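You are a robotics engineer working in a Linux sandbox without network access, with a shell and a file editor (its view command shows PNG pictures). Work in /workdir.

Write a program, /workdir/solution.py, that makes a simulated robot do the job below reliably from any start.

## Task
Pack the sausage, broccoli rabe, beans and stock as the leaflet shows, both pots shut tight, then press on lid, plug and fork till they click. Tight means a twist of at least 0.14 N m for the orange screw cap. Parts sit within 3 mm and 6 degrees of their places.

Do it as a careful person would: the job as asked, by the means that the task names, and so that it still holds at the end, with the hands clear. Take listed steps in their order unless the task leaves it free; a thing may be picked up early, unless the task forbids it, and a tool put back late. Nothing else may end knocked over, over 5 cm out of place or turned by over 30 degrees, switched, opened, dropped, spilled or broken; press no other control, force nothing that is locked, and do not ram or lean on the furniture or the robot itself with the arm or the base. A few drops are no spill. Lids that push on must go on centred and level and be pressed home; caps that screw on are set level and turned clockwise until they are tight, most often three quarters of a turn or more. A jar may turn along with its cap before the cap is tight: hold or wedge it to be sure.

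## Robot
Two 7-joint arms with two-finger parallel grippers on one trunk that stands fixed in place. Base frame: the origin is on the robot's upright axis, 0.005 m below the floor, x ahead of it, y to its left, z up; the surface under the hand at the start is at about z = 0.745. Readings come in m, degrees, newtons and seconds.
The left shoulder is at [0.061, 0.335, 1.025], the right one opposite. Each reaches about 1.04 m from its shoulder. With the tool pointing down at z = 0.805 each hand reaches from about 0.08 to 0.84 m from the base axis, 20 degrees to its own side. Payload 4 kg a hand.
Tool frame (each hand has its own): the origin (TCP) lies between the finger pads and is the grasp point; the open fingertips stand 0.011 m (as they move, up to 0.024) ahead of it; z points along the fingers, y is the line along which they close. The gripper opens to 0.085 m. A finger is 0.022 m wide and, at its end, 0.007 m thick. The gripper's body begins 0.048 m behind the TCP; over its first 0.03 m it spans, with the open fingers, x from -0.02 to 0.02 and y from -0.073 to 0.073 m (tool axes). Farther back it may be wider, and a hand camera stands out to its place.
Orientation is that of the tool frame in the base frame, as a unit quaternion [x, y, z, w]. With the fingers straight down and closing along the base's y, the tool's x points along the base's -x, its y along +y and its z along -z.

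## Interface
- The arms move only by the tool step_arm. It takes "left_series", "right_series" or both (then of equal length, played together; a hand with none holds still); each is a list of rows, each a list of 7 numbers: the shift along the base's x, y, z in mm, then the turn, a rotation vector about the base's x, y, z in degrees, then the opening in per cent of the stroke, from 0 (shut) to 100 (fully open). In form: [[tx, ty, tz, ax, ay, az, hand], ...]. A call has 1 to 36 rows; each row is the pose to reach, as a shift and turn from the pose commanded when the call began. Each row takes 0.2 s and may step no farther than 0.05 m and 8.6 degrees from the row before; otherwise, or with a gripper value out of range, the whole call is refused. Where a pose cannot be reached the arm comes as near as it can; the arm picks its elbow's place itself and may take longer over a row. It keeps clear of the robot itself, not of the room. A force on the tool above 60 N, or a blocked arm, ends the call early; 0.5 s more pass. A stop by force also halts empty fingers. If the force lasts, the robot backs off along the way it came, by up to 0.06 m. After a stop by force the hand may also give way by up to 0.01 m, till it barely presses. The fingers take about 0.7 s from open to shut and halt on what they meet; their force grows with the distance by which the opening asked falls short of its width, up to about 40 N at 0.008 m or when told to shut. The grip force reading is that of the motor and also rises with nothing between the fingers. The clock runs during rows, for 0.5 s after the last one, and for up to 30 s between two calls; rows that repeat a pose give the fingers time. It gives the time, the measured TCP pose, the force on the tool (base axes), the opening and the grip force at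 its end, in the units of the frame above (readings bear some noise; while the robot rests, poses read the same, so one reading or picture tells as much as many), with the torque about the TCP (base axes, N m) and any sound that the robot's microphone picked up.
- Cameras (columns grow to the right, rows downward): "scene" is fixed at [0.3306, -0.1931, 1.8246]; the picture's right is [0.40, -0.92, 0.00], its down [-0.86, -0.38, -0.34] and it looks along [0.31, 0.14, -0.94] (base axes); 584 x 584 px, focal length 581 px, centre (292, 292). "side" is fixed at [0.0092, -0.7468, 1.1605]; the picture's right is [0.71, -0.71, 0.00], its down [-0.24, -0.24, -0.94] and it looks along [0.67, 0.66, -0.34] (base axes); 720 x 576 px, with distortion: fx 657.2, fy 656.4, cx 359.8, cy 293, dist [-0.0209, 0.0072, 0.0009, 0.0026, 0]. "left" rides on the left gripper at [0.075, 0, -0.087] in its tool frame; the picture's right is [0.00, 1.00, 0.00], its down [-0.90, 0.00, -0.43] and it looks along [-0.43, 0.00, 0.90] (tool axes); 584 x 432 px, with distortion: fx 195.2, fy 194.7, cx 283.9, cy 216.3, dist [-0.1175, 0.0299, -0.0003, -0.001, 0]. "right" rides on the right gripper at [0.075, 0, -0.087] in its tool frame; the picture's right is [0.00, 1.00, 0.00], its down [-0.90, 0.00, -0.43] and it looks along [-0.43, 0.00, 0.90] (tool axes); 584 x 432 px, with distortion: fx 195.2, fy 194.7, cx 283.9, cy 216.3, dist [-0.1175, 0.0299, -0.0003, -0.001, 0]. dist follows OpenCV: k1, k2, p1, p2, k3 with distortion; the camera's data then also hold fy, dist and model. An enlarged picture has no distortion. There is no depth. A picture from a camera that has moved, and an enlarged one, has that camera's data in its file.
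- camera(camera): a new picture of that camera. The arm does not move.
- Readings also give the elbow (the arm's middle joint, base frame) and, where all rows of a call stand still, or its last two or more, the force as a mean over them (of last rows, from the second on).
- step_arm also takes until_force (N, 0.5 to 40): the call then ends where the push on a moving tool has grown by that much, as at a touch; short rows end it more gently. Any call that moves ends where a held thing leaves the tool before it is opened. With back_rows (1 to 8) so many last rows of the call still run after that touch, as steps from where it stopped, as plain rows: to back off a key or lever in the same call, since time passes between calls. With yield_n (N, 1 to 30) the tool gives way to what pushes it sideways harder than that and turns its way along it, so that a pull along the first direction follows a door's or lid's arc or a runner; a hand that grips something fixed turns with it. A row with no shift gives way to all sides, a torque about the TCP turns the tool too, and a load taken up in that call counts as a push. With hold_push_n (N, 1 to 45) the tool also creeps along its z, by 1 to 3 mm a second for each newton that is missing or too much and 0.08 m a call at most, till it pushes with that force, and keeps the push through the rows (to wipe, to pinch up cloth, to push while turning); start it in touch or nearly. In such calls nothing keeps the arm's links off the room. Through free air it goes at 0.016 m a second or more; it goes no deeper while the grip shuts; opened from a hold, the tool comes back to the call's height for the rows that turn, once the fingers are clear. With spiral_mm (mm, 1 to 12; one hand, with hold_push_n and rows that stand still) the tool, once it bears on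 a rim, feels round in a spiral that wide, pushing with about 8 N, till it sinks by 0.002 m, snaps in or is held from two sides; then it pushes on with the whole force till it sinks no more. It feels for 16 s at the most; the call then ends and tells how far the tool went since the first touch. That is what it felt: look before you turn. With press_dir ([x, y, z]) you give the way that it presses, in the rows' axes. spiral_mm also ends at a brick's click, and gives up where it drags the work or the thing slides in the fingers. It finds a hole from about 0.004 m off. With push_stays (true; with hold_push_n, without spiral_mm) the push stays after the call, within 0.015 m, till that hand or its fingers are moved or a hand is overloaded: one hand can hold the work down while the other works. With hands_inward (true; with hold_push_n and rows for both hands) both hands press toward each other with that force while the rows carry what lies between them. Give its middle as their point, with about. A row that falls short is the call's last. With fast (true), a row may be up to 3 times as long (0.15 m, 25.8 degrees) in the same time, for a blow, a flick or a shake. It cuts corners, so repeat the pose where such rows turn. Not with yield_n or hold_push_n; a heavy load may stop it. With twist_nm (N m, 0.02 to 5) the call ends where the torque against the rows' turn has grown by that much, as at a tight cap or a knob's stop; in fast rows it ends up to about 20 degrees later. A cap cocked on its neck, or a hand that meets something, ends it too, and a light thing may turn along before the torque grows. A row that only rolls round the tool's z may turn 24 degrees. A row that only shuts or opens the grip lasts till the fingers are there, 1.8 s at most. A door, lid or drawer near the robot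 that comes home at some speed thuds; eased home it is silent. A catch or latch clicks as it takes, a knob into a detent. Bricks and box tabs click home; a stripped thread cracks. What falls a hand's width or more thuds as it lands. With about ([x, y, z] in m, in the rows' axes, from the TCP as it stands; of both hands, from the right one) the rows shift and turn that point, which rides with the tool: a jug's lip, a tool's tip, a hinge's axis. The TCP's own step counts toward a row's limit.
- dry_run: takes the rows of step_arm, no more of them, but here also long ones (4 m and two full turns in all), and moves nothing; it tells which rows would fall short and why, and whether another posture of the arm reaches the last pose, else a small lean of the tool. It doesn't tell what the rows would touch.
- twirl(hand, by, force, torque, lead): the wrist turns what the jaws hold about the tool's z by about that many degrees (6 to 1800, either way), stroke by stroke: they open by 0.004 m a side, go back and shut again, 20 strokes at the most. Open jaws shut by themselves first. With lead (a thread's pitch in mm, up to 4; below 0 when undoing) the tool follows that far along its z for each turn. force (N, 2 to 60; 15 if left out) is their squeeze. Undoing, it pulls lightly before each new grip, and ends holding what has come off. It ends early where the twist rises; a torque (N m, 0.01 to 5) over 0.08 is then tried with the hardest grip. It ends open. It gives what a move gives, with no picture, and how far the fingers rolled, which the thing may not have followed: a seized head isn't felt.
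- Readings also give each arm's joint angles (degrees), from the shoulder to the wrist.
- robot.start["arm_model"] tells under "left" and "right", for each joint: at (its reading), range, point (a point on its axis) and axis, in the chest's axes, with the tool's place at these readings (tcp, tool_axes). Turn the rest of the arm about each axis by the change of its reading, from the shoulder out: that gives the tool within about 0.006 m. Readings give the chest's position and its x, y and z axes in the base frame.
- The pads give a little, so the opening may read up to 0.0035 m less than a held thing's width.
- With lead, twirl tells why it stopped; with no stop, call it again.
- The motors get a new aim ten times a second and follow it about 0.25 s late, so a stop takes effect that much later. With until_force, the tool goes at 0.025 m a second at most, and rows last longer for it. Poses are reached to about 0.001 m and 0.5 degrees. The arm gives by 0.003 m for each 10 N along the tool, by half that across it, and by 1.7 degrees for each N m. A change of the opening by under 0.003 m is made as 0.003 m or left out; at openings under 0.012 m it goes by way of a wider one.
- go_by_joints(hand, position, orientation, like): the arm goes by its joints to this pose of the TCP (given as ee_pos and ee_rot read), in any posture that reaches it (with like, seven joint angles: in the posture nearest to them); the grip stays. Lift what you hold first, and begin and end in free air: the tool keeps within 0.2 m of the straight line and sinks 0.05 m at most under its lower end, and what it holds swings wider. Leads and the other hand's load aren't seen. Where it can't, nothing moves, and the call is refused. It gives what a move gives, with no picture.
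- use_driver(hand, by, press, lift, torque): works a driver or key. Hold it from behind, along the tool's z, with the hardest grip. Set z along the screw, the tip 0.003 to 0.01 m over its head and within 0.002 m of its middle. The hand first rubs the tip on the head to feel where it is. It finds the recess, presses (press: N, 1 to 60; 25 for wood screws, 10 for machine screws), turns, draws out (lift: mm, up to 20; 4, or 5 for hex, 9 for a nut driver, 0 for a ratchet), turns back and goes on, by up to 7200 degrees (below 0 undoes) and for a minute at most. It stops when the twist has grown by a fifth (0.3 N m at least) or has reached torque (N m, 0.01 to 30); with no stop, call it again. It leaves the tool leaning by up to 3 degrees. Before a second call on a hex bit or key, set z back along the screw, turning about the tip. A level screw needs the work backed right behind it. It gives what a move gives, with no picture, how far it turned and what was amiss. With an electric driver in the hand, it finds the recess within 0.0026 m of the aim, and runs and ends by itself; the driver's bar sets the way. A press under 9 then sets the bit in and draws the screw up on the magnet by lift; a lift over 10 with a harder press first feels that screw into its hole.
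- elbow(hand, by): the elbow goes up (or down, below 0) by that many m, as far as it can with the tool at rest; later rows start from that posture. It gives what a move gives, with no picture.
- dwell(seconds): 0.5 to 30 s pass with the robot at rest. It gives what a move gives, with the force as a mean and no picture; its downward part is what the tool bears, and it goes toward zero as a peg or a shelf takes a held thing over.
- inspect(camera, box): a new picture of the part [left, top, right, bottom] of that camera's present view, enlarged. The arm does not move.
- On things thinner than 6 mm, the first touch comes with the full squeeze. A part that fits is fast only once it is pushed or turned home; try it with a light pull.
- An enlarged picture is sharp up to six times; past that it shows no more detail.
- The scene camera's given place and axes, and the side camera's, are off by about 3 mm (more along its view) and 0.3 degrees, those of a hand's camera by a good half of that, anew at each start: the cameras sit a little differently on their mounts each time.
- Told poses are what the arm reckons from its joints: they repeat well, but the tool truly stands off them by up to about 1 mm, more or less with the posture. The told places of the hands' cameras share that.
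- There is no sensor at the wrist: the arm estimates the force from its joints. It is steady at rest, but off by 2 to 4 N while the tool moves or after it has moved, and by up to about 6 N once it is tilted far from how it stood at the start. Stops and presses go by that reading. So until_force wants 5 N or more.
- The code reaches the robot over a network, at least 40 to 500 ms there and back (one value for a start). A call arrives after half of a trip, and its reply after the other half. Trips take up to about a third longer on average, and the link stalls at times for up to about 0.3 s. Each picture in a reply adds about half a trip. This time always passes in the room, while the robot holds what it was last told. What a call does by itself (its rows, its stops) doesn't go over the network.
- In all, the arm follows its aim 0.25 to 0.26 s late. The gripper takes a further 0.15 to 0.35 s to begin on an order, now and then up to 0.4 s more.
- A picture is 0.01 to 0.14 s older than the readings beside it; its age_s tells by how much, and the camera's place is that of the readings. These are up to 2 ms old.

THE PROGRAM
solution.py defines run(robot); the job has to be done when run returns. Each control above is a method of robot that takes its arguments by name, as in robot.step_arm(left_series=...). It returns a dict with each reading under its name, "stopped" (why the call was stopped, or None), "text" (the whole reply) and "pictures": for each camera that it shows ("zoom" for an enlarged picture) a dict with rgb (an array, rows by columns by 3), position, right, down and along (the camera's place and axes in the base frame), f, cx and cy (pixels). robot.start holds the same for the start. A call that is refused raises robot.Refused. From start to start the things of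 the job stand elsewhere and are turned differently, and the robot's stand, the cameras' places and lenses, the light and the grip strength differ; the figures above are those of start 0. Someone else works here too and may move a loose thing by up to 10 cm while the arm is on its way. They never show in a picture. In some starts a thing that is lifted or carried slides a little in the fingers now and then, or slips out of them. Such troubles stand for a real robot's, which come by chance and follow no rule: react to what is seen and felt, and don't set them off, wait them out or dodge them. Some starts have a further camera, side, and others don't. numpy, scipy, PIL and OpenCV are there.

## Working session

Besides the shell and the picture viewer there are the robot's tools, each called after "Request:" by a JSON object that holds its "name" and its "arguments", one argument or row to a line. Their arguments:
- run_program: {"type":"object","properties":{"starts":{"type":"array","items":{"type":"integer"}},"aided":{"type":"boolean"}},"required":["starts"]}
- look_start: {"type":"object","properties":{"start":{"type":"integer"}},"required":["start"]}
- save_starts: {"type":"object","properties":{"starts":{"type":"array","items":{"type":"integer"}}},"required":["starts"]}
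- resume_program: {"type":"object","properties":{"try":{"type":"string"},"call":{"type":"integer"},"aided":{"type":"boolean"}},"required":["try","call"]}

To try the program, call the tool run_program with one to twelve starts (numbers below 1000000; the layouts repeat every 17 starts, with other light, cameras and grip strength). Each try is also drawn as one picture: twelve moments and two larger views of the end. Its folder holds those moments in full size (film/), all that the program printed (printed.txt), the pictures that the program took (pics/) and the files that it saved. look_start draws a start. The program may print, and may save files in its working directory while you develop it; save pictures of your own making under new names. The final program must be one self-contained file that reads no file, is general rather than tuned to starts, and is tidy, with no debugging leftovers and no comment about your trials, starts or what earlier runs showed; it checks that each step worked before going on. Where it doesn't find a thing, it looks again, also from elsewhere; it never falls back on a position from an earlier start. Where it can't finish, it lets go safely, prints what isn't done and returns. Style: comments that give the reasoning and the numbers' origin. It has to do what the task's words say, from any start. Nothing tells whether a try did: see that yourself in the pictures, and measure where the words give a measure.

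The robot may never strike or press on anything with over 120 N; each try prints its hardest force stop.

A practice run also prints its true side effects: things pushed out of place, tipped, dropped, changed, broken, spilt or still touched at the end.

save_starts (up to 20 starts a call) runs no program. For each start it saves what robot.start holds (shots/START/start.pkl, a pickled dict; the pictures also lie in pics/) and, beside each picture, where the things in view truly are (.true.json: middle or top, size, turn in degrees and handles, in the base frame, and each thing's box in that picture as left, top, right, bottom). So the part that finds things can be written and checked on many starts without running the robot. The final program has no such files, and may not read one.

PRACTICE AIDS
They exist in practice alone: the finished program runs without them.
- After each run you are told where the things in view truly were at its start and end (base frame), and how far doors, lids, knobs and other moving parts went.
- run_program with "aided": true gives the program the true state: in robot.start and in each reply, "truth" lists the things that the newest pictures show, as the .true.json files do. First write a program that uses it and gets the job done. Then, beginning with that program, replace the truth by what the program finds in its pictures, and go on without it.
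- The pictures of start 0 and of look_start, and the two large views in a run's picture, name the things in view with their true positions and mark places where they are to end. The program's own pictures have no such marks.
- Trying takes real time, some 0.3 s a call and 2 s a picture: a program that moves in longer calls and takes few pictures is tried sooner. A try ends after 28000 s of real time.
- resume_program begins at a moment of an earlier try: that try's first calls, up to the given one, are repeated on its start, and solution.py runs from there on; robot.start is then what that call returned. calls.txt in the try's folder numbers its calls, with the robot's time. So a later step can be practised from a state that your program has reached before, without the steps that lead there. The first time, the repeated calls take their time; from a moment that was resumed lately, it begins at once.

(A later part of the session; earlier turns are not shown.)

```bash
cd /workdir && cat src/40_view.py; cat dev/ends.py; cat dev/rf.py; cat dev/ed.py
```

```text
# ------------------------------------------------------------------------------------- cameras

def camera_pose(picture):
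    pose = shift(*np.array(picture["position"], float) * 1000)
    pose[:3, :3] = np.array([picture["right"], picture["down"], picture["along"]], float).T
    return pose


def project(picture, pose, points):
    """Where points fall in a picture; those behind the lens land far outside it."""
    x, y, depth = apply(inv(pose), points).T
    x, y = x / np.maximum(depth, 1e-3), y / np.maximum(depth, 1e-3)
    if picture.get("dist") is not None:
        k1, k2, p1, p2, k3 = picture["dist"]
        r2 = np.minimum(x * x + y * y, 9.0)
        radial = 1 + r2 * (k1 + r2 * (k2 + r2 * k3))
        x, y = (x * radial + 2 * p1 * x * y + p2 * (r2 + 2 * x * x),
                y * radial + 2 * p2 * x * y + p1 * (r2 + 2 * y * y))
    pixels = np.c_[x * picture["f"] + picture["cx"],
                   y * picture.get("fy", picture["f"]) + picture["cy"]]
    return np.clip(pixels - 0.5, -2e4, 2e4)


def sample(image, pixels):
    return cv2.remap(image, np.float32(pixels), None, cv2.INTER_LINEAR,
                     borderMode=cv2.BORDER_REPLICATE)


class View:
    """A picture with the place of its camera."""

    def __init__(self, camera, picture, pose, covers):
        self.camera, self.picture = camera, picture
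        self.screens = []       # (pose, solids) that may stand between the camera and a part
        self.contrast = 1.0     # what is left of it where the picture is taken through the lid
        self.place(pose)
        self.rgb = cv2.GaussianBlur(np.asarray(picture["rgb"], np.float32), (0, 0), 0.8)
        self.size = np.array(self.rgb.shape[1::-1])
        self.covered = cv2.dilate(self.paint(covers), np.ones((5, 5), np.uint8))
        self.table = np.ones_like(self.covered)     # where things are sought

    def place(self, pose):
        self.pose, self.eye = pose, pose[:3, 3]

    def pixels(self, points):
        return project(self.picture, self.pose, points)

    def colours(self, points):
        """The picture at a sheet of points."""
        return sample(self.rgb, self.pixels(points.reshape(-1, 3)).reshape(*points.shape[:2], 2))

    def tones(self, colours):
        """The three coordinates of a Colour, and how nearly the red is burnt out."""
        red, green, blue = np.moveaxis(np.log(colours + 8), -1, 0)     # 8 tames grain in the dark
        return np.concatenate([np.stack([red - green, blue - green, green], -1) - self.camera.cast,
                               np.clip((colours[..., :1] - 235) / 15, 0, 1)], -1)

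    def paint(self, pieces):
        """A mask of the convex pieces."""
        mask = np.zeros(self.rgb.shape[:2], np.uint8)
        for piece in pieces:
            cv2.fillConvexPoly(mask, cv2.convexHull(np.int32(self.pixels(piece).round())), 1)
        return mask

    def under(self, mask, pixels):
        column, row = np.clip(pixels.round(), 0, self.size - 1).astype(int).T
        return mask[row, column] > 0

    def shows(self, pixels):
        inside = ((pixels > 2) & (pixels < self.size - 3)).all(1)
        return inside & ~self.under(self.covered, pixels)

    def screened(self, points):
        rays = (self.eye - points) / norm(self.eye - points, axis=1, keepdims=True)
        steps = (points[:, None] + np.arange(4, 75, 4)[:, None] * rays[:, None]).reshape(-1, 3)
        hidden = np.zeros(len(steps), bool)
        for pose, solids in self.screens:
            hidden |= distance(apply(inv(pose), steps), solids) < 1
        return hidden.reshape(len(points), -1).any(1)

    def cover(self, kind, pose):
        """Leaves a thing out of all that is sought in this picture from now on, but not where
        other things may lie on it."""
        if kind not in (BOX, BOARD, RACK):
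            self.covered |= cv2.dilate(np.uint8(figure(kind, pose, self.paint)[0]),
                                       np.ones((3, 3), np.uint8))

    def keep_to_table(self, level):
        """Leaves out what lies over 40 mm beyond the blue table top, such as other tables."""
        blue = np.uint8(BLUE.match(self.tones(cv2.blur(self.rgb, (5, 5)))) > 0.5)
        blue = cv2.morphologyEx(blue, cv2.MORPH_OPEN, np.ones((7, 7), np.uint8))
        _, labels, stats, _ = cv2.connectedComponentsWithStats(blue)
        areas = np.r_[0, stats[1:, cv2.CC_STAT_AREA]]
        self.table = np.zeros_like(blue)
        if areas.any():
            hull = cv2.convexHull(cv2.findNonZero(np.uint8(areas[labels] > areas.max() / 20)))
            margin = 40 * self.picture["f"] / (self.eye[2] - level)
            cv2.polylines(cv2.fillConvexPoly(self.table, hull, 1), [hull], True, 1, int(2 * margin))


class Camera:
    """The scene camera, or the one on an arm's hand."""

    def __init__(self, robot, name, arm=None):
        self.robot, self.name, self.arm = robot, name, arm
        self.lens = robot.start["pictures"][name]
        self.mount = inv(self.carrier) @ camera_pose(self.lens)
        self.stood = self.carrier       # the carrier's pose at the last picture
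        self.error = np.eye(4)          # takes the told place to the true one, in carrier axes
        self.cast = np.zeros(3)

    @property
    def carrier(self):
        return self.arm.pose if self.arm else np.eye(4)

    def look(self, points=None, margin=0.0):
        """A new picture; with points, one enlarged round them."""
        if points is None:
            picture = self.robot.camera(camera=self.name)["pictures"][self.name]
        else:
            pose = self.carrier @ self.mount
            size = np.array(np.shape(self.lens["rgb"])[1::-1])
            pixels = np.clip(project(self.lens, pose, points), 0, size)
            border = 2 * margin * self.lens["f"] / norm(points.mean(0) - pose[:3, 3])
            share = np.clip(((np.ptp(pixels, axis=0) + border) / size).max(), 1 / 6, 1)
            corner = np.clip((pixels.min(0) + pixels.max(0) - share * size) / 2,
                             0, (1 - share) * size)
            box = [int(edge) for edge in (*corner, *(corner + share * size))]
            picture = self.robot.inspect(camera=self.name, box=box)["pictures"]["zoom"]
        # The picture is newer than the last reading, so it tells better where the hand rests.
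        self.stood = camera_pose(picture) @ inv(self.mount)
        covers = hand_pieces(self.arm.gap) if self.arm else []
        return View(self, picture, self.stood @ self.error @ self.mount,
                    [apply(self.stood, piece) for piece in covers])

    def balance(self, view):
        """Takes this camera's colour cast and brightness from the table top, which is the bluest
        of the colours that fill much of a picture."""
        pixels = cv2.blur(view.rgb, (5, 5))[view.covered == 0][::23]
        offs = view.tones(pixels)[:, :3] - [-0.12, 0.08, 0]

        def like(off):
            return offs[norm(offs[:, :2] - off[:2], axis=1) < 0.035]

        common = [off for off in offs[::29] if len(like(off)) > 0.04 * len(offs)]
        off = max(common or offs[:1], key=lambda off: off[1] - off[0])
        for _ in range(5):
            off = np.median(like(off), axis=0)
        self.cast = self.cast + off
"""lengthwise capture of measure() for long things: python ends.py name pattern"""
from rf import *
import multiprocessing as mp
name=sys.argv[1];kind=K[name]
def job(d):
    out=[];rng=np.random.default_rng(1)
    for v in views(name,['measure'],os.path.basename(d)):
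        P=v.r['pose'];e=err(v.t,P);P=S.shift(-e[0],-e[1])@P
        if v.t['tilt']>2:continue
        doubt=S.FLAT if kind is S.DIVIDER else np.r_[12,12,15,np.maximum(np.multiply(kind.tips,8),0.05),20]
        row=[]
        for a in OFF:
            g=P@S.shift(a,rng.uniform(-4,4))
            p,s=S.surest(S.facing(v,kind,g,doubt,span) for span in (8,16))
            row.append(err(v.t,p)@P[:3,0])
        out.append((v.run,v.n,row))
    return out
OFF=(-20,-14,-10,-7,-4,0,4,7,10,14,20)
with mp.Pool(4) as p: O=sum(p.map(job,sorted(glob.glob('/workdir/runs/'+sys.argv[2]))),[])
A=np.array([o[2] for o in O]);print(len(A),OFF);print('bad%',(np.abs(A)>2).mean(0)*100);print('med',np.median(np.abs(A),0)*10)
for o in O:
    if (np.abs(o[2][2:-2])>2).sum()>1:print(o[0],o[1],np.array(o[2]))
"""recorded views of the runs"""
import sys;sys.path.insert(0,'/workdir/dev')
from data import *
S=src();K={k.name:k for k in vars(S).values() if isinstance(k,S.Kind)};K['box']=S.BOX;K['stock pot']=S.STOCK;K.update({k.name.upper():k for k in S.FALLEN.values()});K.update({k.name.title():k for k in S.INVERTED.values()})
np.set_printoptions(precision=1,suppress=True,linewidth=170)
def pk(fn):
    f=open(fn,'rb');F=[]
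    try:
        while True:F.append(pickle.load(f))
    except EOFError:return F
class Run:
    def __init__(s,d):
        s.d=d=d if '/' in d else '/workdir/runs/'+d;s.name=os.path.basename(d)
        files=sorted((f for f in glob.glob(d+'/pics/*.png') if not os.path.basename(f).startswith('000_')),key=lambda f:int(os.path.basename(f).split('_')[0]))
        s.L=load(d);s.E=dict((e['n'],(fn,e)) for fn,e in zip(files,[e for e in s.L if e['pics']]));s.F=pk(d+'/fits.pkl')
    def view(s,n,r=None):
        fn,e=s.E[n];p=dict(list(e['pics'].values())[0]);p['rgb']=cv2.imread(fn)[...,::-1].copy();c=newcam(S)
        r=r or next((r for r in s.F[::-1] if r['n']==n),None)
        v=S.View(c,p,r['vpose'] if r else S.camera_pose(p),[]);v.r=r;v.e=e;v.n=n;v.run=s.name
        if r: c.cast=r['cast'];v.covered=np.unpackbits(r['covered'])[:v.covered.size].reshape(v.covered.shape);v.screens=r['screens']
        return v
    def bench(s,t):
        import types
        r=[r for r in pk(s.d+'/bench.pkl') if r['t']<=t+1][-1];b=S.Bench();b.level=r['level'];b.things=[S.Thing(K[n],P) for n,P in r['things']];b.packed=[S.PLACES[i] for i in r['packed']];b.overview=s.view(r['n'],r)
        rb=types.SimpleNamespace(start=pickle.load(open('/workdir/shots/0/start.pkl','rb')));arms=[S.Arm(rb,x) for x in('left','right')]
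        for a,P in zip(arms,r['aims']):a.aim=P
        return b,arms
def truth(v,kind,pose):
    T=[t for t in v.e['truth'] or [] if NAMES.get(t['name']) and getattr(S,NAMES[t['name']]).name==kind.name]
    return min(T,key=lambda t:S.norm(np.array(t['centre'])*1000-pose[:3,3])) if T else None
def err(t,pose): return S.apply(pose,[0,0,t['size'][2]*500])-np.array(t['centre'])*1000
def views(name,tags,pat='0[12]*'):
    for d in sorted(glob.glob('/workdir/runs/'+pat)):
        if not os.path.exists(d+'/fits.pkl'): continue
        R=Run(d)
        for n in sorted({r['n'] for r in R.F if r['kind']==name and r['tag'] in tags}):
            if n in R.E:
                v=R.view(n,[r for r in R.F if r['n']==n and r['kind']==name][-1]);v.t=truth(v,K[name],v.r['pose'])
                if v.t and S.norm(err(v.t,v.r['pose']))<25: yield v
def mont(ims,w=3,h=300,fn='/tmp/s.png'):
    ims=[cv2.resize(np.uint8(i),(h*i.shape[1]//i.shape[0],h),interpolation=cv2.INTER_AREA) for i in ims];W=max(i.shape[1] for i in ims);ims=[np.pad(i,((0,0),(0,W-i.shape[1]),(0,0))) for i in ims]
    while len(ims)%w: ims.append(ims[0]*0)
    cv2.imwrite(fn,np.vstack([np.hstack(ims[i:i+w]) for i in range(0,len(ims),w)])[...,::-1])
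def sub(f,a,b):
    import glob
    f=glob.glob('/workdir/src/%s*'%f)[0] if f.isdigit() else f;s=open(f).read()
    assert s.count(a)==1,(f,s.count(a),a[:60]);open(f,'w').write(s.replace(a,b))
def fn(f,name,b,ind='    '):
    """replace a whole def"""
    import glob,re
    f=glob.glob('/workdir/src/%s*'%f)[0];s=open(f).read()
    m=list(re.finditer(r'^%sdef %s\(.*\n(?:(?:%s .*|)\n)*?(?=\n*(?:^ {0,%d}\S|\Z))'%(ind,name,ind,len(ind)),s,re.M));assert len(m)==1,(name,len(m))
    open(f,'w').write(s[:m[0].start()]+b.strip('\n')+'\n'*bool(b)+s[m[0].end()+(not b):])
```

```bash
cd /workdir && cat src/60_bench.py
```

```text
# ------------------------------------------------------------------------- the bench, and plans

@dataclass
class Grip:
    hold: Hold
    pose: np.ndarray        # the tool's, in the part's axes
    cost: float = 0


@dataclass
class Plan:
    """A grip, and the poses in which the part is taken and left. These are turned so that the
    grip suits them, which makes no odds to a part that is round or alike at both ends."""
    cost: float
    arm: Arm
    grip: Grip
    take: np.ndarray
    leave: np.ndarray
    goal: np.ndarray        # where the part is to end, whichever way round
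    then: "Plan" = None     # how the other hand goes on, if it takes the part over


@lru_cache(maxsize=None)
def grips(kind, placing):
    """The ways to hold a kind of part, the best first. The hand leans only about the line along
    which the jaws close, so that the pads stay flat on the part; it then pivots on the pads' lower
    corner. With the camera underneath it can't lean as far."""
    found = []
    for hold, pitch in itertools.product(HOLDS[kind], (0, -10, 10, -20, 20, -30, 30, -45, 45, -60)):
        corner = np.sign(pitch) * PAD_HALF
        hand = (shift(corner * (1 - abs(pitch) / 65), 0, hold.tip) @ turn(y=pitch) @ DOWN
                @ shift(-corner, 0, -tip_ahead(hold.width)))
        if abs(pitch) <= hold.pitch or not placing:
            found += [Grip(hold, shift(along, hold.aside) @ turn(z=hold.angle + end) @ hand,
                           hold.cost + abs(pitch) / 5 + 2 * ((rank + 1) // 2))
                      for rank, along in enumerate(hold.shifts)
                      for end in range(0, kind.period or 1, 180)]
    return sorted(found, key=lambda grip: grip.cost)


@lru_cache(maxsize=None)
def symmetries(kind, leaving):
    """Costs and turns that leave a part as it was. A sausage may also be rolled a little, and a
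    bundle stood on the edge of its foot, from where it falls flat."""
    rolls = [(0, np.eye(4))]
    if kind is SAUSAGE:
        rolls += [(abs(roll) / 4, shift(z=12.5) @ turn(x=roll) @ shift(z=-12.5))
                  for roll in (-7, 7, -14, 14)]
    if kind is BUNDLE and leaving:
        rolls += [(5, shift(z=2.7) @ turn(x=roll)) for roll in (-8, 8)]
    costs, turns = zip(*[(cost, turn(z=angle) @ roll) for cost, roll in rolls
                         for angle in range(0, 360, kind.period or 15)])
    return np.array(costs), np.array(turns)


def nearest(arms, pose):
    return min(arms, key=lambda arm: arm.polar(pose)[1])


class Bench:
    """What is known of the table and the things on it."""

    def __init__(self):
        self.level = 740.0      # the table top, until a hand camera has measured it
        self.things = []        # all that is not packed, the box too
        self.packed = []        # places that are filled
        self.ghosts = []        # what the scene camera showed and a close look did not
        self.upset = False      # whether anything may have fallen or been moved by now
        self.handled = set()    # the kinds of part that have been in the fingers
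        self.overview = None    # the last scene picture with the arms out of the way
        self.backdrop = None    # the first one, less all that was found in it

    def all(self, kind):
        return [thing for thing in self.things if kind in (thing.kind, thing.kind.upright)]

    @property
    def box(self):
        return self.all(BOX)[0]

    @property
    def top(self):
        """What a carried part has to pass over."""
        return self.level + max([RIM] + [place.pose[2, 3] + place.kind.height
                                         for place in self.packed])

    def wanted(self, kind):
        return sum(place.kind is kind and place not in self.packed for place in PLACES)

    def box_sign(self):
        """What shows where the box stands, and its pose on the box."""
        if not self.wanted(LID):
            return LID, shift(z=LID_TOP - 12.7)
        return BOX if self.wanted(DIVIDER) else DIVIDED_BOX, np.eye(4)

    def in_box(self, thing):
        x, y, _ = apply(inv(self.box.pose), thing.pose[:3, 3])
        return thing.kind is not BOX and abs(x) < 126 and abs(y) < 88

    def move_box(self, pose):
        """Takes in the box's new pose; what lies in it or on it has gone along."""
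        change = pose @ inv(self.box.pose)
        for thing in [self.box, *filter(self.in_box, self.things)]:
            thing.pose = change @ thing.pose

    def add(self, thing, eye):
        """Takes in a thing seen from afar. If it stands on something, it is nearer along the line
        of sight than it seemed."""
        if thing.kind in HOLDS and thing.kind not in (LID, DIVIDER):
            ground, sight = self.ground_round(thing), eye - thing.pose[:3, 3]
            rise = max(np.median(ground), ground.mean()) - self.level
            thing.pose = shift(*sight * rise / sight[2]) @ thing.pose
        thing.odd = self.upset or bool(thing.kind.upright)
        self.things.append(thing)

    def lose(self, thing, how):
        """Forgets where a thing is, and gives the setback to raise."""
        self.things.remove(thing)
        if not thing.examined:
            self.ghosts.append(thing)
        return Setback(f"the {thing.kind.name} {how}")

    def haunted(self, thing):
        """Whether a sighting is of something else: a close look has twice failed to find such a
        thing there, or it is taken for a part that was carried off but has lain there all along."""
        return sum(ghost.kind is thing.kind and apart(ghost.pose, thing.pose) < 15
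                   for ghost in self.ghosts) > 1 or (
            thing.kind.part in self.handled and likeness(self.backdrop, thing.kind, thing.pose) > 0.25)

    def misfit(self, thing, place):
        """How far a part is from a place, as a share of the task's 3 mm and 6 degrees. A sausage
        may roll 2.3 mm to a rail whatever is done, so that counts for less."""
        off = between(place.pose, inv(self.box.pose) @ thing.pose @ min(
            symmetries(thing.kind, False)[1][:360 // (thing.kind.period or 15)],
            key=lambda spin: -(thing.pose @ spin)[:3, 0] @ (self.box.pose @ place.pose)[:3, 0]))
        off *= [1, 0.7, 1, 0, 1, 1] if thing.kind is SAUSAGE else [1] * 5 + [thing.kind.period > 0]
        return max(norm(off[:2]) / 3, norm(off[3:]) / 6, (off[2] - place.proud) / 3,
                   90 / 6 * bool(thing.kind.upright))

    def others(self, but):
        contents = [Thing(place.kind, self.box.pose @ place.pose) for place in self.packed]
        return [thing for thing in self.things + contents if thing is not but]

    def mask(self, view, but=None):
        """Leaves all that is known out of a picture, but for what is under the box lid: something
        may lie over that."""
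        for thing in self.others(but):
            if thing in self.things or self.wanted(LID):
                view.cover(thing.kind, thing.pose)
        return view

    def clearance(self, points, others):
        """The least distance from the points to the other things, up to 30 mm."""
        least = 30.0
        for thing in others:
            local = apply(inv(thing.pose), points)
            low, high = thing.kind.bounds
            near = local[((local > low - least) & (local < high + least)).all(1)]
            if len(near):
                least = min(least, distance(near, thing.kind.solids).min())
                if least < -1:
                    break
        return least

    def ground(self, points, but):
        """The level of what lies under each point."""
        levels = np.full(len(points), self.level)
        for other in self.others(but):
            if other.kind in (BOARD, LID, BOX, RACK):
                base = other.kind.solids[0]
                over = distance(apply(inv(other.pose), points) * [1, 1, 0] + [0, 0, 1], [base]) < 0
                levels[over] = np.maximum(levels[over], other.pose[2, 3] + base[2] + base[5])
        return levels

    def ground_round(self, thing):
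        return self.ground(apply(thing.pose, thing.kind.shell * 1.1), thing)

    def bears(self, thing, kind, pose):
        """Whether a thing could rest so: flat on its ground, or else on or against something."""
        shell, slack = apply(pose, kind.shell), 5 + 4 * kind.rough
        height = min(shell[:, 2] - self.ground(apply(pose, kind.shell * 0.7), thing))
        return tilt(pose) < 60 and height > -slack and (
            height < slack and tilt(pose) < 12 or self.clearance(shell, self.others(thing)) < slack)

    def screens(self, kind):
        """What may hide a thing's outline from a hand camera."""
        if kind is DIVIDED_BOX:     # the food
            return [(self.box.pose, [block((-122, 122), (-85, 85), (0, 40))])]
        if kind in (BOX, LID, VENT_RING):
            return []
        return [(self.box.pose, WALLS)] + [
            (thing.pose, thing.kind.solids) for thing in self.others(None)
            if thing.kind is RACK or thing.kind is DIVIDER and thing not in self.things]

    def settle(self, views, thing, support):
        """Puts a thing exactly flat on known ground if it was measured as about so, or has
        nothing to lean on, and the pictures bear that out."""
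        kind, pose = thing.kind, thing.pose
        foot, sight = apply(pose, kind.shell[kind.shell[:, 2] == 0]), views[0].eye - pose[:3, 3]
        grounds = np.unique(self.ground_round(thing))
        props = [other for other in self.others(thing) if other.kind is not BOARD]
        alone = len(grounds) == 1 and self.clearance(foot, props) > 5 and tilt(pose) < 12
        if kind is DIVIDER or np.ptp(foot[:, 2]) > 8 / len(views) and not alone:
            return False
        for ground in grounds:
            if abs(max(pose[2, 3], grounds[0]) - ground) < 4 + 3 * kind.rough:
                flat = shift(*sight * (ground - pose[2, 3]) / sight[2]) @ levelled(pose)
                flat, borne = fit(views, kind, flat, FLAT, 4)
                if borne > support - 0.1 - kind.rough / 2:
                    thing.pose = flat
                    return True
        return False

    def recognise(self, views, thing):
        """Finds how a thing lies, in pictures from two sides. Where they leave it open, the
        plainer way counts; that a part has fallen over untouched takes better proof."""
        was, part, found = thing.kind, thing.kind.part, []
        for view, other in itertools.product(views, self.others(thing)):
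            if other.kind.edges[0].colour in LOOKALIKES.get(part, [part.edges[0].colour]):
                view.cover(other.kind, other.pose)
        fits, caution = (toppled, 0.1) if part.period or part is BUNDLE else (tumbled, 0.01)
        for kind, pose, support in fits(views, thing, self.level):
            least = 0.62 if kind.upright and part not in self.handled else 0.38
            if credible(views, kind, pose, support, least) and self.bears(thing, kind, pose):
                odds = (support + np.mean([likeness(view, kind, pose) for view in views])
                        - caution * (tilt(pose) / 20 + bool(kind.upright)))
                found.append((odds, support, kind, pose))
        if not found:
            raise self.lose(thing, "is not where it was seen")
        _, support, kind, pose = max(found, key=lambda result: result[0])
        thing.kind, thing.pose, thing.odd, thing.examined = kind, pose, False, True
        if part is BUNDLE:
            thing.kind, thing.pose = bundle_posture(views, thing)
        if any(thing.kind.tips) or tilt(thing.pose) < 0.5:
            self.settle(views, thing, support)
        if (thing.kind is FORK and was is INVERTED[FORK]
                or thing.kind is BUNDLE and upside_down(views, thing.pose)):
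            thing.kind = INVERTED[thing.kind]

    def room(self, tool, gap, others):
        """The hand's clearance. The table may come close, as its height is well known."""
        points = apply(tool, hand_points(round(gap)))
        return -99 if points[:, 2].min() < self.level + 0.7 else self.clearance(points, others)

    def stance(self, arm, kind, grip, pose, others, leaving, spare):
        """(cost, stance) of the best way to have the part at a pose in this grip, or None.
        To take a part the jaws want more room, as its spot is less sure than its place."""
        hold, best = grip.hold, None
        gap = min(hold.free + (0 if leaving else 2), STROKE)
        sweeps = (0, -CAP_START / 2, -CAP_START) if leaving and kind is CAP else (0,)
        others = [other for other in others
                  if apart(other.pose, pose) < 170 + norm(other.kind.bounds[1][:2])]
        if not kind.period and tilt(pose) > 3:      # of a tipped one, start with its y level
            pose = pose @ turn(z=heading(pose[2, :2]))
        if kind is FALLEN[DIVIDER] and abs(pose[2, 1]) < 0.6:
            # Up to that slope, level jaws get it by its edges, at the height of the lower one.
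            pose = shift(z=-23 * abs(pose[2, 1])) @ pose @ turn(x=-heading(pose[2, [2, 1]]))
            pose[2, 3] += max(self.level - apply(pose, kind.shell)[:, 2].min(), 0)
        costs, turns = symmetries(kind, leaving)
        if kind.upright and tilt(pose @ kind.rest) < 1:     # it is being stood up
            costs, turns = symmetries(kind.upright, False)
            turns = kind.rest @ turns @ inv(kind.rest)
        tools = np.array([pose @ turns @ turn(z=sweep) @ grip.pose for sweep in sweeps])
        costs = (costs + np.abs(arm.twist(tools[0])) / 60
                 + np.maximum(norm(arm.wrist(tools[0]), axis=1) - 600, 0) / 60)
        if apart(arm.aim, pose) < 60:       # a hand that is there already should not swing round
            cos = (np.einsum("nij,ij->n", tools[0][:, :3, :3], arm.aim[:3, :3]) - 1) / 2
            costs = costs + np.minimum(np.degrees(np.arccos(np.clip(cos, -1, 1))) / 10, 4)
        for index in sorted(np.flatnonzero(arm.reaches(tools, HOVER, spare).all(0)),
                            key=costs.item):
            for drop in hold.drops if leaving else (0,):
                cost = costs[index] + drop / 2
                if best and cost >= best[0]:
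                    break
                room = min(self.room(shift(z=drop) @ tool, gap, others) for tool in tools[:, index])
                cost += max((2 if leaving else 7) - room, 0)
                if room > 0.3 and (not best or cost < best[0]) and self.room(
                        tools[0, index], hold.width, [] if leaving else others) > -0.5:
                    best = cost, shift(z=drop) @ pose @ turns[index]
        return best

    def plan(self, arms, thing, goal, placing, spare=6.0):
        """The best plan to bring a thing to a pose in one grip, or None."""
        others, best = self.others(thing), None
        for grip, arm in itertools.product(grips(thing.kind, placing), arms):
            if best and grip.cost >= best.cost:
                break
            take = self.stance(arm, thing.kind, grip, thing.pose, others, False, spare)
            leave = take and self.stance(arm, thing.kind, grip, goal, others, True, spare / 2)
            if leave and (not best or grip.cost + take[0] + leave[0] < best.cost):
                best = Plan(grip.cost + take[0] + leave[0], arm, grip, take[1], leave[1], goal)
        return best

    def bare(self, kind, pose):
        """Whether the scene picture shows table, board or a known part all round a thing's foot."""
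        view = self.overview
        foot = apply(pose, kind.shell[::4] * (1 + 8 / kind.bounds[1] * [1, 1, 0]))
        tones = view.tones(view.colours(foot[None]))[0]
        return ((np.maximum(WOOD.match(tones) * (foot[:, 2] > self.level + 6), BLUE.match(tones)) > 0.3)
                | view.under(view.covered, view.pixels(foot))).mean() > 0.95

    def spots(self, thing, kind):
        """(clearance, pose) for the free spots to set a thing down, on the table or the board."""
        if kind is LID:       # too large for those, but it lies well across the open box
            return [(30, self.box.pose @ shift(z=RIM) @ turn(z=angle))
                    for angle in (-45, 45, -90, 90, -135, 135)]
        if kind is DIVIDER:   # it stands nowhere but in its rack
            return [(30, rack.pose @ slot) for rack in self.all(RACK) for slot in IN_RACK
                    if all(apart(rack.pose @ slot, other.pose) > 15
                           for other in self.all(DIVIDER) if other is not thing)]
        others, found = self.others(thing), []
        for x, y, angle in grid(range(250, 800, 25), range(-550, 551, 25),
                                range(0, min(kind.period, 180) or 1, 45)):
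            pose = shift(x, y, self.level) @ turn(z=angle + heading(thing.pose[:3, 0]))
            boards = [board for board in self.all(BOARD) if (np.abs(apply(
                inv(board.pose) @ pose, kind.shell)) < BOARD.bounds[1] - 8)[:, :2].all()]
            pose = shift(z=BOARD.height * len(boards)) @ pose
            room = self.bare(kind, pose) and self.clearance(
                apply(pose, kind.shell), [other for other in others if other not in boards])
            if room > 10:
                found += [(room, pose @ turn(z=end)) for end in range(0, kind.period or 1, 180)]
        return found

    def refuge(self, arm, thing, grip):
        """Where a held thing can be put down: where it was taken, else on the nearest free spot.
        A divider would fall over anywhere but in its rack."""
        spots = sorted((spot for _, spot in self.spots(thing, thing.kind)),
                       key=lambda spot: apart(spot, thing.pose))
        ways = (self.stance(arm, thing.kind, grip, pose, self.others(thing), True, 0)
                for pose in [thing.pose] * (thing.kind is not DIVIDER) + spots[:60])
        return next(filter(None, ways), (0, thing.pose))[1]

    def relay(self, arms, thing, goal):
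        """A plan that brings a thing to a free spot from which it can go on to its goal: for
        the other hand to take it, or for a new grip. A fallen part is stood up there, the hand
        leaning one way to take it and the other to leave it; failing that, it is laid down so
        that it can be. The lid may have to be turned round by stages."""
        def awkward(spot):
            return max(abs(nearest(arms, end).polar(spot[1])[1] - 500)
                       for end in (thing.pose, goal)) - 8 * spot[0]

        def by_way_of(kind, onward):
            spots = [pose for _, pose in sorted(self.spots(thing, kind), key=awkward)]
            plans = []
            for spot in spots[:12] + spots[12::len(spots) // 80 * 2 + 1]:
                then = onward(Thing(kind, spot))
                first = then and self.plan(
                    arms, thing, spot if kind is thing.kind else spot @ inv(thing.kind.rest), False)
                if first:
                    first.cost += then.cost + 6
                    plans.append(first)
                    if len(plans) == 4:
                        break
            return min(plans, key=lambda plan: plan.cost, default=None)

        rest, kind = self.without(thing), thing.kind
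        if kind in PASSED:
            return by_way_of(kind, lambda part: rest.plan_hand_over(arms, part, goal))
        plan = by_way_of(kind.part, lambda part: rest.plan(arms, part, goal, True, 12))
        if not plan and kind.upright:
            return by_way_of(kind, lambda part: rest.plan(arms, part, part.pose @ inv(kind.rest),
                                                          False, 25))
        if not plan and kind is LID:
            return next(filter(None, (self.plan(arms, thing, spot, False)
                                      for _, spot in self.spots(thing, LID))), None)
        return plan

    def plan_hand_over(self, arms, thing, goal):
        """A plan to hold a fallen part out to the other hand, which brings it to its goal. Each
        hand leans to its side by half the turn that the part needs. They meet in front of the
        box, where the table is under them; the more they lean, the higher, for the forearms."""
        def ways(arm, kind, pose, leaving):
            found = ((grip, self.stance(arm, kind, grip, pose, others, leaving, 3))
                     for grip in grips(kind, True))
            return [Plan(grip.cost + way[0], arm, grip, way[1], way[1], goal) for grip, way
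                    in itertools.islice(((grip, way) for grip, way in found if way), 6)]

        def room_between(*tools):
            one, other = (apply(tool, hand_points(round(plan.grip.hold.free + 8))[::3])
                          for tool, plan in zip(tools, (first, then)))
            return KDTree(one).query(other, distance_upper_bound=20)[0].min()

        part, others, plans = thing.kind.upright, self.others(thing), []
        (x, y), half = self.box.pose[:2, 3], tilt(thing.kind.rest) / 2
        meeting = shift(min(x - 170, 520), np.clip(y, -120, 120), self.level + 60 + 2 * half)
        for giver, taker in (arms, arms[::-1]):
            firsts = ways(giver, thing.kind, thing.pose, False)
            for first, then, end in itertools.product(
                    firsts, firsts and ways(taker, part, goal, True), (0, 180)):
                askew = inv(first.take) @ thing.pose        # how it leans between the jaws
                slope = lean(askew[:3, 2])
                offer = meeting @ turn(x=-half * giver.outward) @ turn(z=end) @ turn(*-slope / 2)
                held = offer @ shift(*askew[:3, 3]) @ turn(*slope) @ thing.kind.rest
                tool = offer @ first.grip.pose
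                if held[2, 2] < -0.1:       # on its side it looks alike either way up
                    held = held @ shift(z=part.height) @ turn(x=180)
                for spin in range(0, 360, part.period or 90) if tool[0, 0] > 0 else ():
                    take = held @ turn(z=spin)
                    if giver.reaches(tool) and taker.reaches(take @ then.grip.pose, 0, 15):
                        room = min(room_between(tool, take @ then.grip.pose), 20)
                        cost = (first.cost + then.cost + 20 - room
                                + abs(taker.twist(take @ then.grip.pose)) / 30)
                        if room > 4:
                            plans.append(replace(first, cost=cost, leave=offer,
                                                 then=replace(then, take=take)))
        return min(plans, key=lambda plan: plan.cost, default=None)

    def way_out(self, arms, thing, arm, tool):
        """The shortest shift along its ground, with the tool on top of it, after which a thing
        that is hemmed in can be taken; else the one that gives it most room. What may roll goes
        lengthwise only. The rack is light enough to be pushed ahead a little, if it has to be."""
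        def after(way):
            return [Thing(RACK, shift(*way * pushed) @ other.pose) if other.kind is RACK else other
                    for other in self.others(thing)]

        kind, shell = thing.kind, apply(shift(z=2) @ thing.pose, thing.kind.shell)
        rolls = kind is SAUSAGE or kind.period and kind.upright and not kind.upright.period
        tight, ways = min(self.clearance(shell, self.others(thing)), 1) - 1.5, []
        for (far, pushed), side in itertools.product(
                ((15, 0), (30, 0), (50, 0), (15, 1), (30, 1), (STRAY, 1), (75, 0), (110, 0)),
                range(0, 360, 180 if rolls else 30)):
            way = apply(turn(z=heading(thing.pose[:3, 0]) + side), [far, 0, 0])
            end = shift(*way * 0.9) @ thing.pose
            flat = shift(z=self.level - end[2, 3]) @ levelled(end)
            if self.clearance(apply(flat, kind.shell), after(way)) > 0:     # it comes off its prop
                end = flat
            if (arm.reaches(shift(*way) @ tool)
                    and (self.in_box(thing) or far <= STRAY or self.bare(kind, end))
                    and not any(pushed and apart(shift(*way) @ rack.pose, rack.home) > STRAY + 4
                                for rack in self.all(RACK))
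                    and all(self.clearance(shell + part, after(part)) > tight
                            and self.room(shift(*part) @ tool, 0, after(part)) > -1
                            for part in np.linspace(way, way / 4, 4))):
                if any(self.stance(hand, kind, grip, end, after(way), False, 10)
                       for grip in grips(kind, True) for hand in arms):
                    return way
                ways.append((self.clearance(shell + way + [0, 0, 20], after(way)) - far / 10, way))
        return max(ways, key=lambda pair: pair[0], default=(0, None))[1]

    def choose(self, arms, places):
        """The next move toward filling one of these places: a thing, a plan, and the place,
        which is None if the thing only goes to a free spot for now. A part that lies astray in
        the box goes first, as it is in the others' way."""
        pairs = [(thing, place) for place in places for thing in self.all(place.kind)]
        moves = []
        for thing, place in [pair for pair in pairs if self.in_box(pair[0])] or pairs:
            goal = self.box.pose @ place.pose
            plan = (self.plan_hand_over(arms, thing, goal) if thing.kind in PASSED else
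                    None if thing.kind.upright else self.plan(arms, thing, goal, True))
            cost = plan.cost if plan else 1000
            if self.in_box(thing) or thing.kind is DIVIDER:     # one isn't carried over the other
                cost += apart(thing.pose, goal if self.in_box(thing) else self.box.pose) / 2
            moves.append((cost, thing, plan, place))
        _, thing, plan, place = min(moves, key=lambda move: move[0])
        # A bundle that leans can't be taken squarely enough, so it first goes on the flat.
        if plan and thing.kind is BUNDLE and tilt(thing.pose) > 0.5:
            plan.cost += 100
        if not plan or plan.cost > (100 if plan.then or self.in_box(thing) else 12):
            relay = self.relay(arms, thing, self.box.pose @ place.pose)
            if relay and (not plan or relay.cost < plan.cost):
                return thing, relay, None
        return thing, plan, place

    def plan_slide(self, arms, goal):
        """A plan to slide the box to a pose; its contents go along."""
        kind, on_box = self.box_sign()
        kind = LID if kind is LID else BOX
        take, leave = self.box.pose @ on_box, goal @ on_box
        others = [thing for thing in self.others(self.box) if thing.kind is not kind]
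        plans = [Plan(grip.cost + abs(arm.twist(take @ grip.pose)) / 60, arm, grip, take, leave, goal)
                 for grip, arm in itertools.product(grips(kind, True), arms)
                 if arm.reaches(np.array([take, leave]) @ grip.pose, HOVER, 4).all()
                 and self.room(take @ grip.pose, min(grip.hold.free + 8, STROKE), others) > 2]
        return min(plans, key=lambda plan: plan.cost, default=None)

    def without(self, thing):
        bench = copy.copy(self)
        bench.things = [other for other in self.things if other is not thing]
        return bench

    def effort(self, arms, box):
        """What the remaining work in and right beside the box would cost, were it to stand there.
        What can't be got at counts 100."""
        def cost_of(part, others, leaving):
            return next((grip.cost + way[0] for grip in grips(part.kind, True)
                         for arm in arms if (way := self.stance(
                             arm, part.kind, grip, part.pose, others, leaving, 5))), 100)

        others = [*self.all(LEAFLET), Thing(BOX, box),
                  *(Thing(place.kind, box @ place.pose) for place in self.packed)]
        total = sum(cost_of(part, others + self.all(BOARD), False) for part in self.things
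                    if (part.examined or part.kind in (DIVIDER, SAUSAGE, FORK))
                    and not self.in_box(part)
                    and self.clearance(apply(part.pose, part.kind.shell), others) < 25)
        for place in PLACES:
            if place not in self.packed:
                others.append(Thing(place.kind, box @ place.pose))
                total += cost_of(others[-1], others[:-1], True)
        return total

    def handier(self, arms):
        """A pose nearer the robot to which the box can slide so that more of its places come
        within reach, or None. Short slides are preferred: they need not be undone."""
        box = self.box
        best = (self.effort(arms, box.pose) - 50, None)
        if best[0] < 50:
            return None
        others = [thing for thing in self.things if thing is not box]
        for far, side, angle in grid((25, 42, 70, 100), (0, -30, 30, -60, 60, -135, 135, 180),
                                     (0, -10, 10, -22, 22)):
            way = np.r_[apply(turn(z=heading(-box.pose[:2, 3]) + side), [far, 0, 0]), 0, 0, angle]
            if all(self.clearance(apply(moved(box.pose, way * share), BOX.shell), others) > 7 * share
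                   for share in (1, 0.65, 0.3)) and self.plan_slide(arms, moved(box.pose, way)):
                pose = moved(box.pose, way)
                cost = self.effort(arms, pose) + abs(angle) / 3 + 25 * (far > STRAY)
                best = min(best, (cost, pose), key=lambda pair: pair[0])
        return best[1]
```

```bash
cd /workdir && cat dev/hooks.py; cat dev/_t.py | head -30; cat dev/sum.py
```

```text
# ---- development hooks
_NAMES={'supper box':BOX,'divider':DIVIDER,'browned sausage':SAUSAGE,'broccoli rabe bundle':BUNDLE,'white bean pot':BEANS,'chicken stock pot':STOCK,'green pot lid':POT_LID,'orange screw cap':CAP,'box lid':LID,'vent plug':PLUG,'travel fork':FORK}
_nm=lambda k:k.name.title() if k in INVERTED.values() else k.name.upper() if k.upright else k.name
_fits=open('fits.pkl','wb');_fit=fit;_look=Camera.look;_depth=[0]
def _terr(kind,pose):
    if kind.upright: kind,pose=kind.upright,pose@kind.rest
    if kind is DIVIDED_BOX: kind=BOX
    T=[t for t in (_Spy.truth or []) if _NAMES.get(t['name']) is kind]
    if not T: return ''
    c=apply(pose,[0,0,T[0]['size'][2]*500]);t=min(T,key=lambda t:norm(np.array(t['centre'])*1000-c))
    return 'err %s yaw %.0f tilt %.0f/%d'%(np.round(c-np.array(t['centre'])*1000,1).tolist(),wrap(heading(pose[:3,0])-t['yaw']-90*(kind is DIVIDER),kind.period or 1e-3),tilt(pose),t['tilt'])
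def _lk(self,*a):
    v=_look(self,*a);v.n=_Spy.me.n;return v
Camera.look=_lk
def fit(views,kind,pose,doubt,span=8):
    r=_fit(views,kind,pose,doubt,span)
    if not _depth[0]:
        v=views[-1];LOG('    fit',_nm(kind),'#%d'%v.n,len(views),'span',span,'sup',r[1],'d',between(pose,r[0]),_terr(kind,r[0]))
        _pk.dump(dict(n=v.n,kind=_nm(kind),guess=pose,doubt=doubt,span=span,pose=r[0],sup=r[1],vpose=v.pose,cast=v.camera.cast,covered=np.packbits(v.covered),screens=v.screens,tag=_Spy.me.tag),_fits);_fits.flush()
    return r
def _quiet(f):
    def g(*a,**k):
        _depth[0]+=1
        try: return f(*a,**k)
        finally: _depth[0]-=1
    return g
seek=_quiet(seek)
_lkn=likeness;_post=facing
def facing(*a): r=_post(*a);facing.s=r[1];return r
def likeness(v,k,P):
    r=_lkn(v,k,P)
    if _depth[0]: LOG('    fit rate',_nm(k),'#%d'%v.n,'like',r,'sup',facing.s,'score',r*(.5+facing.s),_terr(k,P))
    return r
def _wrap(cls,name,before=None,after=None):
    f=getattr(cls,name)
    def g(self,*a,**k):
        if before: LOG(name,*before(self,*a))
        old=_Spy.me.tag
        if cls is Job: _Spy.me.tag=name
        try: r=f(self,*a,**k)
        finally: _Spy.me.tag=old
        if after: LOG(' ',name,'->',*after(self,r,*a))
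        return r
    setattr(cls,name,g)
def _rel():
    T=_Spy.truth or [];B=[t for t in T if t['name']=='supper box']
    return [(t['name'][:5],np.round(apply(turn(z=-B[0]['yaw']),(np.array(t['centre'])-B[0]['centre'])*1000)+[0,0,28]).tolist(),t['yaw']) for t in T if 'stock' in t['name'] or 'orange' in t['name']] if B else []
for _n in 'drag peek fill hand_over survey calibrate line_up let_go set_down press_home recover slide_box sweep measure measure_load measure_box'.split(): _wrap(Job,_n,(lambda *a:[]) if not _n.startswith('measure') else None)
_wrap(Job,'survey',None,lambda s,r:[(t.kind.name,_terr(t.kind,t.pose)[4:]) for t in s.bench.things])
_wrap(Job,'pick',lambda s,t,p,m:['=====',_nm(t.kind),p.arm.side,'cost',p.cost,p.arm.polar(p.take@p.grip.pose),p.arm.polar(p.leave@p.grip.pose)],lambda s,p,t,*a:['gap',p.arm.gap,'F',p.arm.read('gripper_force'),'cost',p.cost,p.arm.polar(p.arm.aim),'drop',p.leave[2,3]-p.goal[2,3]] if p else ['REPLAN'])
_wrap(Job,'examine',lambda s,t:[_nm(t.kind),t.pose[:3,3]],lambda s,r,t:[_nm(t.kind),'z',t.pose[2,3]-s.bench.level,_terr(t.kind,t.pose)])
_wrap(Job,'check',None,lambda s,r,arm,t,p:[s.bench.misfit(t,p),between(p.pose,inv(s.bench.box.pose)@t.pose)])
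_wrap(Job,'seat',lambda s,l,p:_rel() if p.kind is CAP else [])
_wrap(Job,'touch',None,lambda s,r,arm,*a:[r]+([(s.eyes[arm].look(),_rel())[1]] if _Spy.me.tag=='tighten' and _Spy.truth else []))
_wrap(Job,'tighten',lambda *a:_rel(),lambda s,r,arm,cap:(s.eyes[arm].look(),_rel())[1])
_wrap(Arm,'lower',None,lambda s,r,g,sl:[r,between(g,s.pose),'F',s.force,'gap',s.gap])
_wrap(Arm,'push',lambda s,f:[f,s.pose[2,3]],lambda s,r,f:[s.pose[2,3],s.force])
_wrap(Arm,'press',lambda s,f:[f,s.pose[2,3]])
_print=print
def print(*a):
    LOG('PRINT',*a)
    if a[0]!='Setback:': _print(*a)
_bn=open('bench.pkl','wb')
def _dump(b,arms,places):
    _pk.dump(dict(t=_Spy.t,level=b.level,things=[(_nm(t.kind),t.pose) for t in b.things],packed=[PLACES.index(p) for p in b.packed],aims=[a.aim for a in arms],n=b.overview.n,vpose=b.overview.pose,cast=b.overview.camera.cast,covered=np.packbits(b.overview.covered),screens=[]),_bn);_bn.flush();return ['cpu',_time.process_time()]
_wrap(Bench,'choose',_dump)
_jr=Job.run
def _judged(s):
    _jr(s);T=s.robot.camera(camera='scene').get('truth')
    if not T: return
    B=[t for t in T if t['name']=='supper box'][0];by=B['yaw'];by+=np.clip(wrap(heading(s.bench.box.pose[:3,0])-by),-.5,.5);o=[]
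    for t in T:
        k=_NAMES[t['name']]
        if k is BOX: continue
        r=apply(turn(z=-by),(np.array(t['centre'])-B['centre'])*1000)+[0,0,28-t['size'][2]*500];e=min([r-p.pose[:3,3] for p in PLACES if p.kind is k],key=norm);y=wrap(t['yaw']-B['yaw'],k.period or 1e-3)
        if norm(e)>2 or abs(y)>2 or t['tilt']>2 and k is not SAUSAGE: o.append('%s%s y%d t%d'%(k.name[:5],np.round(e,1).tolist(),y,t['tilt']) if norm(e)<30 else k.name[:3])
    LOG('PRINT JUDGE',len(T),*o)
Job.run=_judged
"""lengthwise capture of measure() for long things: python ends.py name pattern"""
from rf import *
import multiprocessing as mp
name=sys.argv[1];kind=K[name]
def job(d):
    out=[];rng=np.random.default_rng(1)
    for v in views(name,['measure'],os.path.basename(d)):
        P=v.r['pose'];e=err(v.t,P);P=S.shift(-e[0],-e[1])@P
        if v.t['tilt']>2:continue
        doubt=(25,*S.FLAT[1:]) if kind is S.DIVIDER else np.r_[12,12,15,np.maximum(np.multiply(kind.tips,8),0.05),20]
        row=[]
        for a in OFF:
            g=P@S.shift(a,rng.uniform(-4,4))
            p,s=S.surest(S.facing(v,kind,g,doubt,span) for span in (8,16))
            row.append(err(v.t,p)@P[:3,0])
        out.append((v.run,v.n,row))
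    return out
OFF=(-20,-14,-10,-7,-4,0,4,7,10,14,20)
with mp.Pool(4) as p: O=sum(p.map(job,sorted(glob.glob('/workdir/runs/'+sys.argv[2]))),[])
A=np.array([o[2] for o in O]);print(len(A),OFF);print('bad%',(np.abs(A)>2).mean(0)*100);print('med',np.median(np.abs(A),0)*10)
for o in O:
    if (np.abs(o[2][2:-2])>2).sum()>1:print(o[0],o[1],np.array(o[2]))
"""sum.py RUNPREFIX: one line per start"""
import sys,glob,re
for d in sorted(glob.glob('/workdir/runs/%s*'%sys.argv[1]),key=lambda d:int(d.split('start')[1])):
    o=[]
    for l in open(d+'/log.txt'):
        t=l.split()[0] if l.split() else ''
        if m:=re.search(r'===== (\w\w\w).* (left|right) cost ([\d.]+)',l): o.append('%s/%s%.0f'%(m[1],m[2][0],float(m[3])))
        elif m:=re.search(r'check -> ([\d.]+)',l): o.append('=%.1f'%float(m[1]))
        elif m:=re.search(r'PRINT (.*)',l): o.append('[%s %s]'%(t,m[1].replace('Setback: ','').replace('the ','')[:200 if 'JUDGE' in l else 60]))
        elif m:=re.search(r'examine -> (\w\w\w).* z ([-\d.]+)(?: err \[(.*)\] yaw (\S+) tilt (\S+))?',l): o.append('E:%s(z%.0f%s)'%(m[1],float(m[2]),' e%.0f t%s'%(sum(float(x)**2 for x in m[3].split(','))**.5,m[5]) if m[3] else ''))
        elif l.endswith(' drag\n'): o.append('DRAG')
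        elif l.endswith(' peek\n'): o.append('k')
        elif 'REPLAN' in l: o.append('?')
        elif 'hand_over' in l: o.append('HAND')
        elif 'slide_box' in l: o.append('SLIDE')
        elif 'set_down' in l: o.append('>')
        elif 'snap' in l: o.append('*')
        elif 'heard' in l: o.append('(%s %s)'%(t,re.search(r"heard: ([^']*)",l)[1]))
        elif ' press ' in l: o.append('p')
        elif 'torque grew' in l: o.append('T')
        elif ' sweep' in l: o.append('SWEEP')
        elif 'CRASH' in l: o.append('CRASH '+' '.join(re.sub(r'File.*line|[~^]+','',x).strip() for x in open(d+'/log.txt').readlines()[-6:]))
        elif 'step_arm' in l and ('reach' in l or 'blocked' in l or 'left the' in l or 'force' in l): o.append('(%s %s)'%(t,re.search('reach|blocked|left the|force',l)[0]))
    s=' '.join(o).replace(' =','=').replace(' *','*');s=re.sub(r'(\[\d+ ([^\]]*)\])( \[\d+ \2\])+',r'\1+',s)
    for a,b in [(r' \w\w\w/[lr]\d+\*?=0\.[0-5]( T| p\*)?','.'),(r'(left|right) arm was stopped: ',''),(r'\(\d+ left the\) (\[\d+) stopped in row (\d+)[^\]]*',r'\1 SLIP \2'),('is not where it was seen','lost'),('does not show in its place','notshown'),('does not go into its place','nogo'),('a soft thud','thud'),('( k)+',' k'),('no grip gets (.*?) to its place',r'nogrip \1'),('something is in way of fingers at','blocked'),('is nowhere to be seen','nowhere'),(' sau bro sau bro sau bro bea sto gre ora box plu for',''),('broccoli rabe','bro'),('divider','div'),('sausage','sau'),(r'\[\d+ Not done[^\]]*\]','NOTDONE')]: s=re.sub(a,b,s)
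    s=re.sub(r'(\S+ \[\d+ ([^\]]*)\])( \S+ \[\d+ \2\])+',r'\1++',s)
    print(d.split('start')[1],'(L%d)'%(int(d.split('start')[1])%17),s)
```

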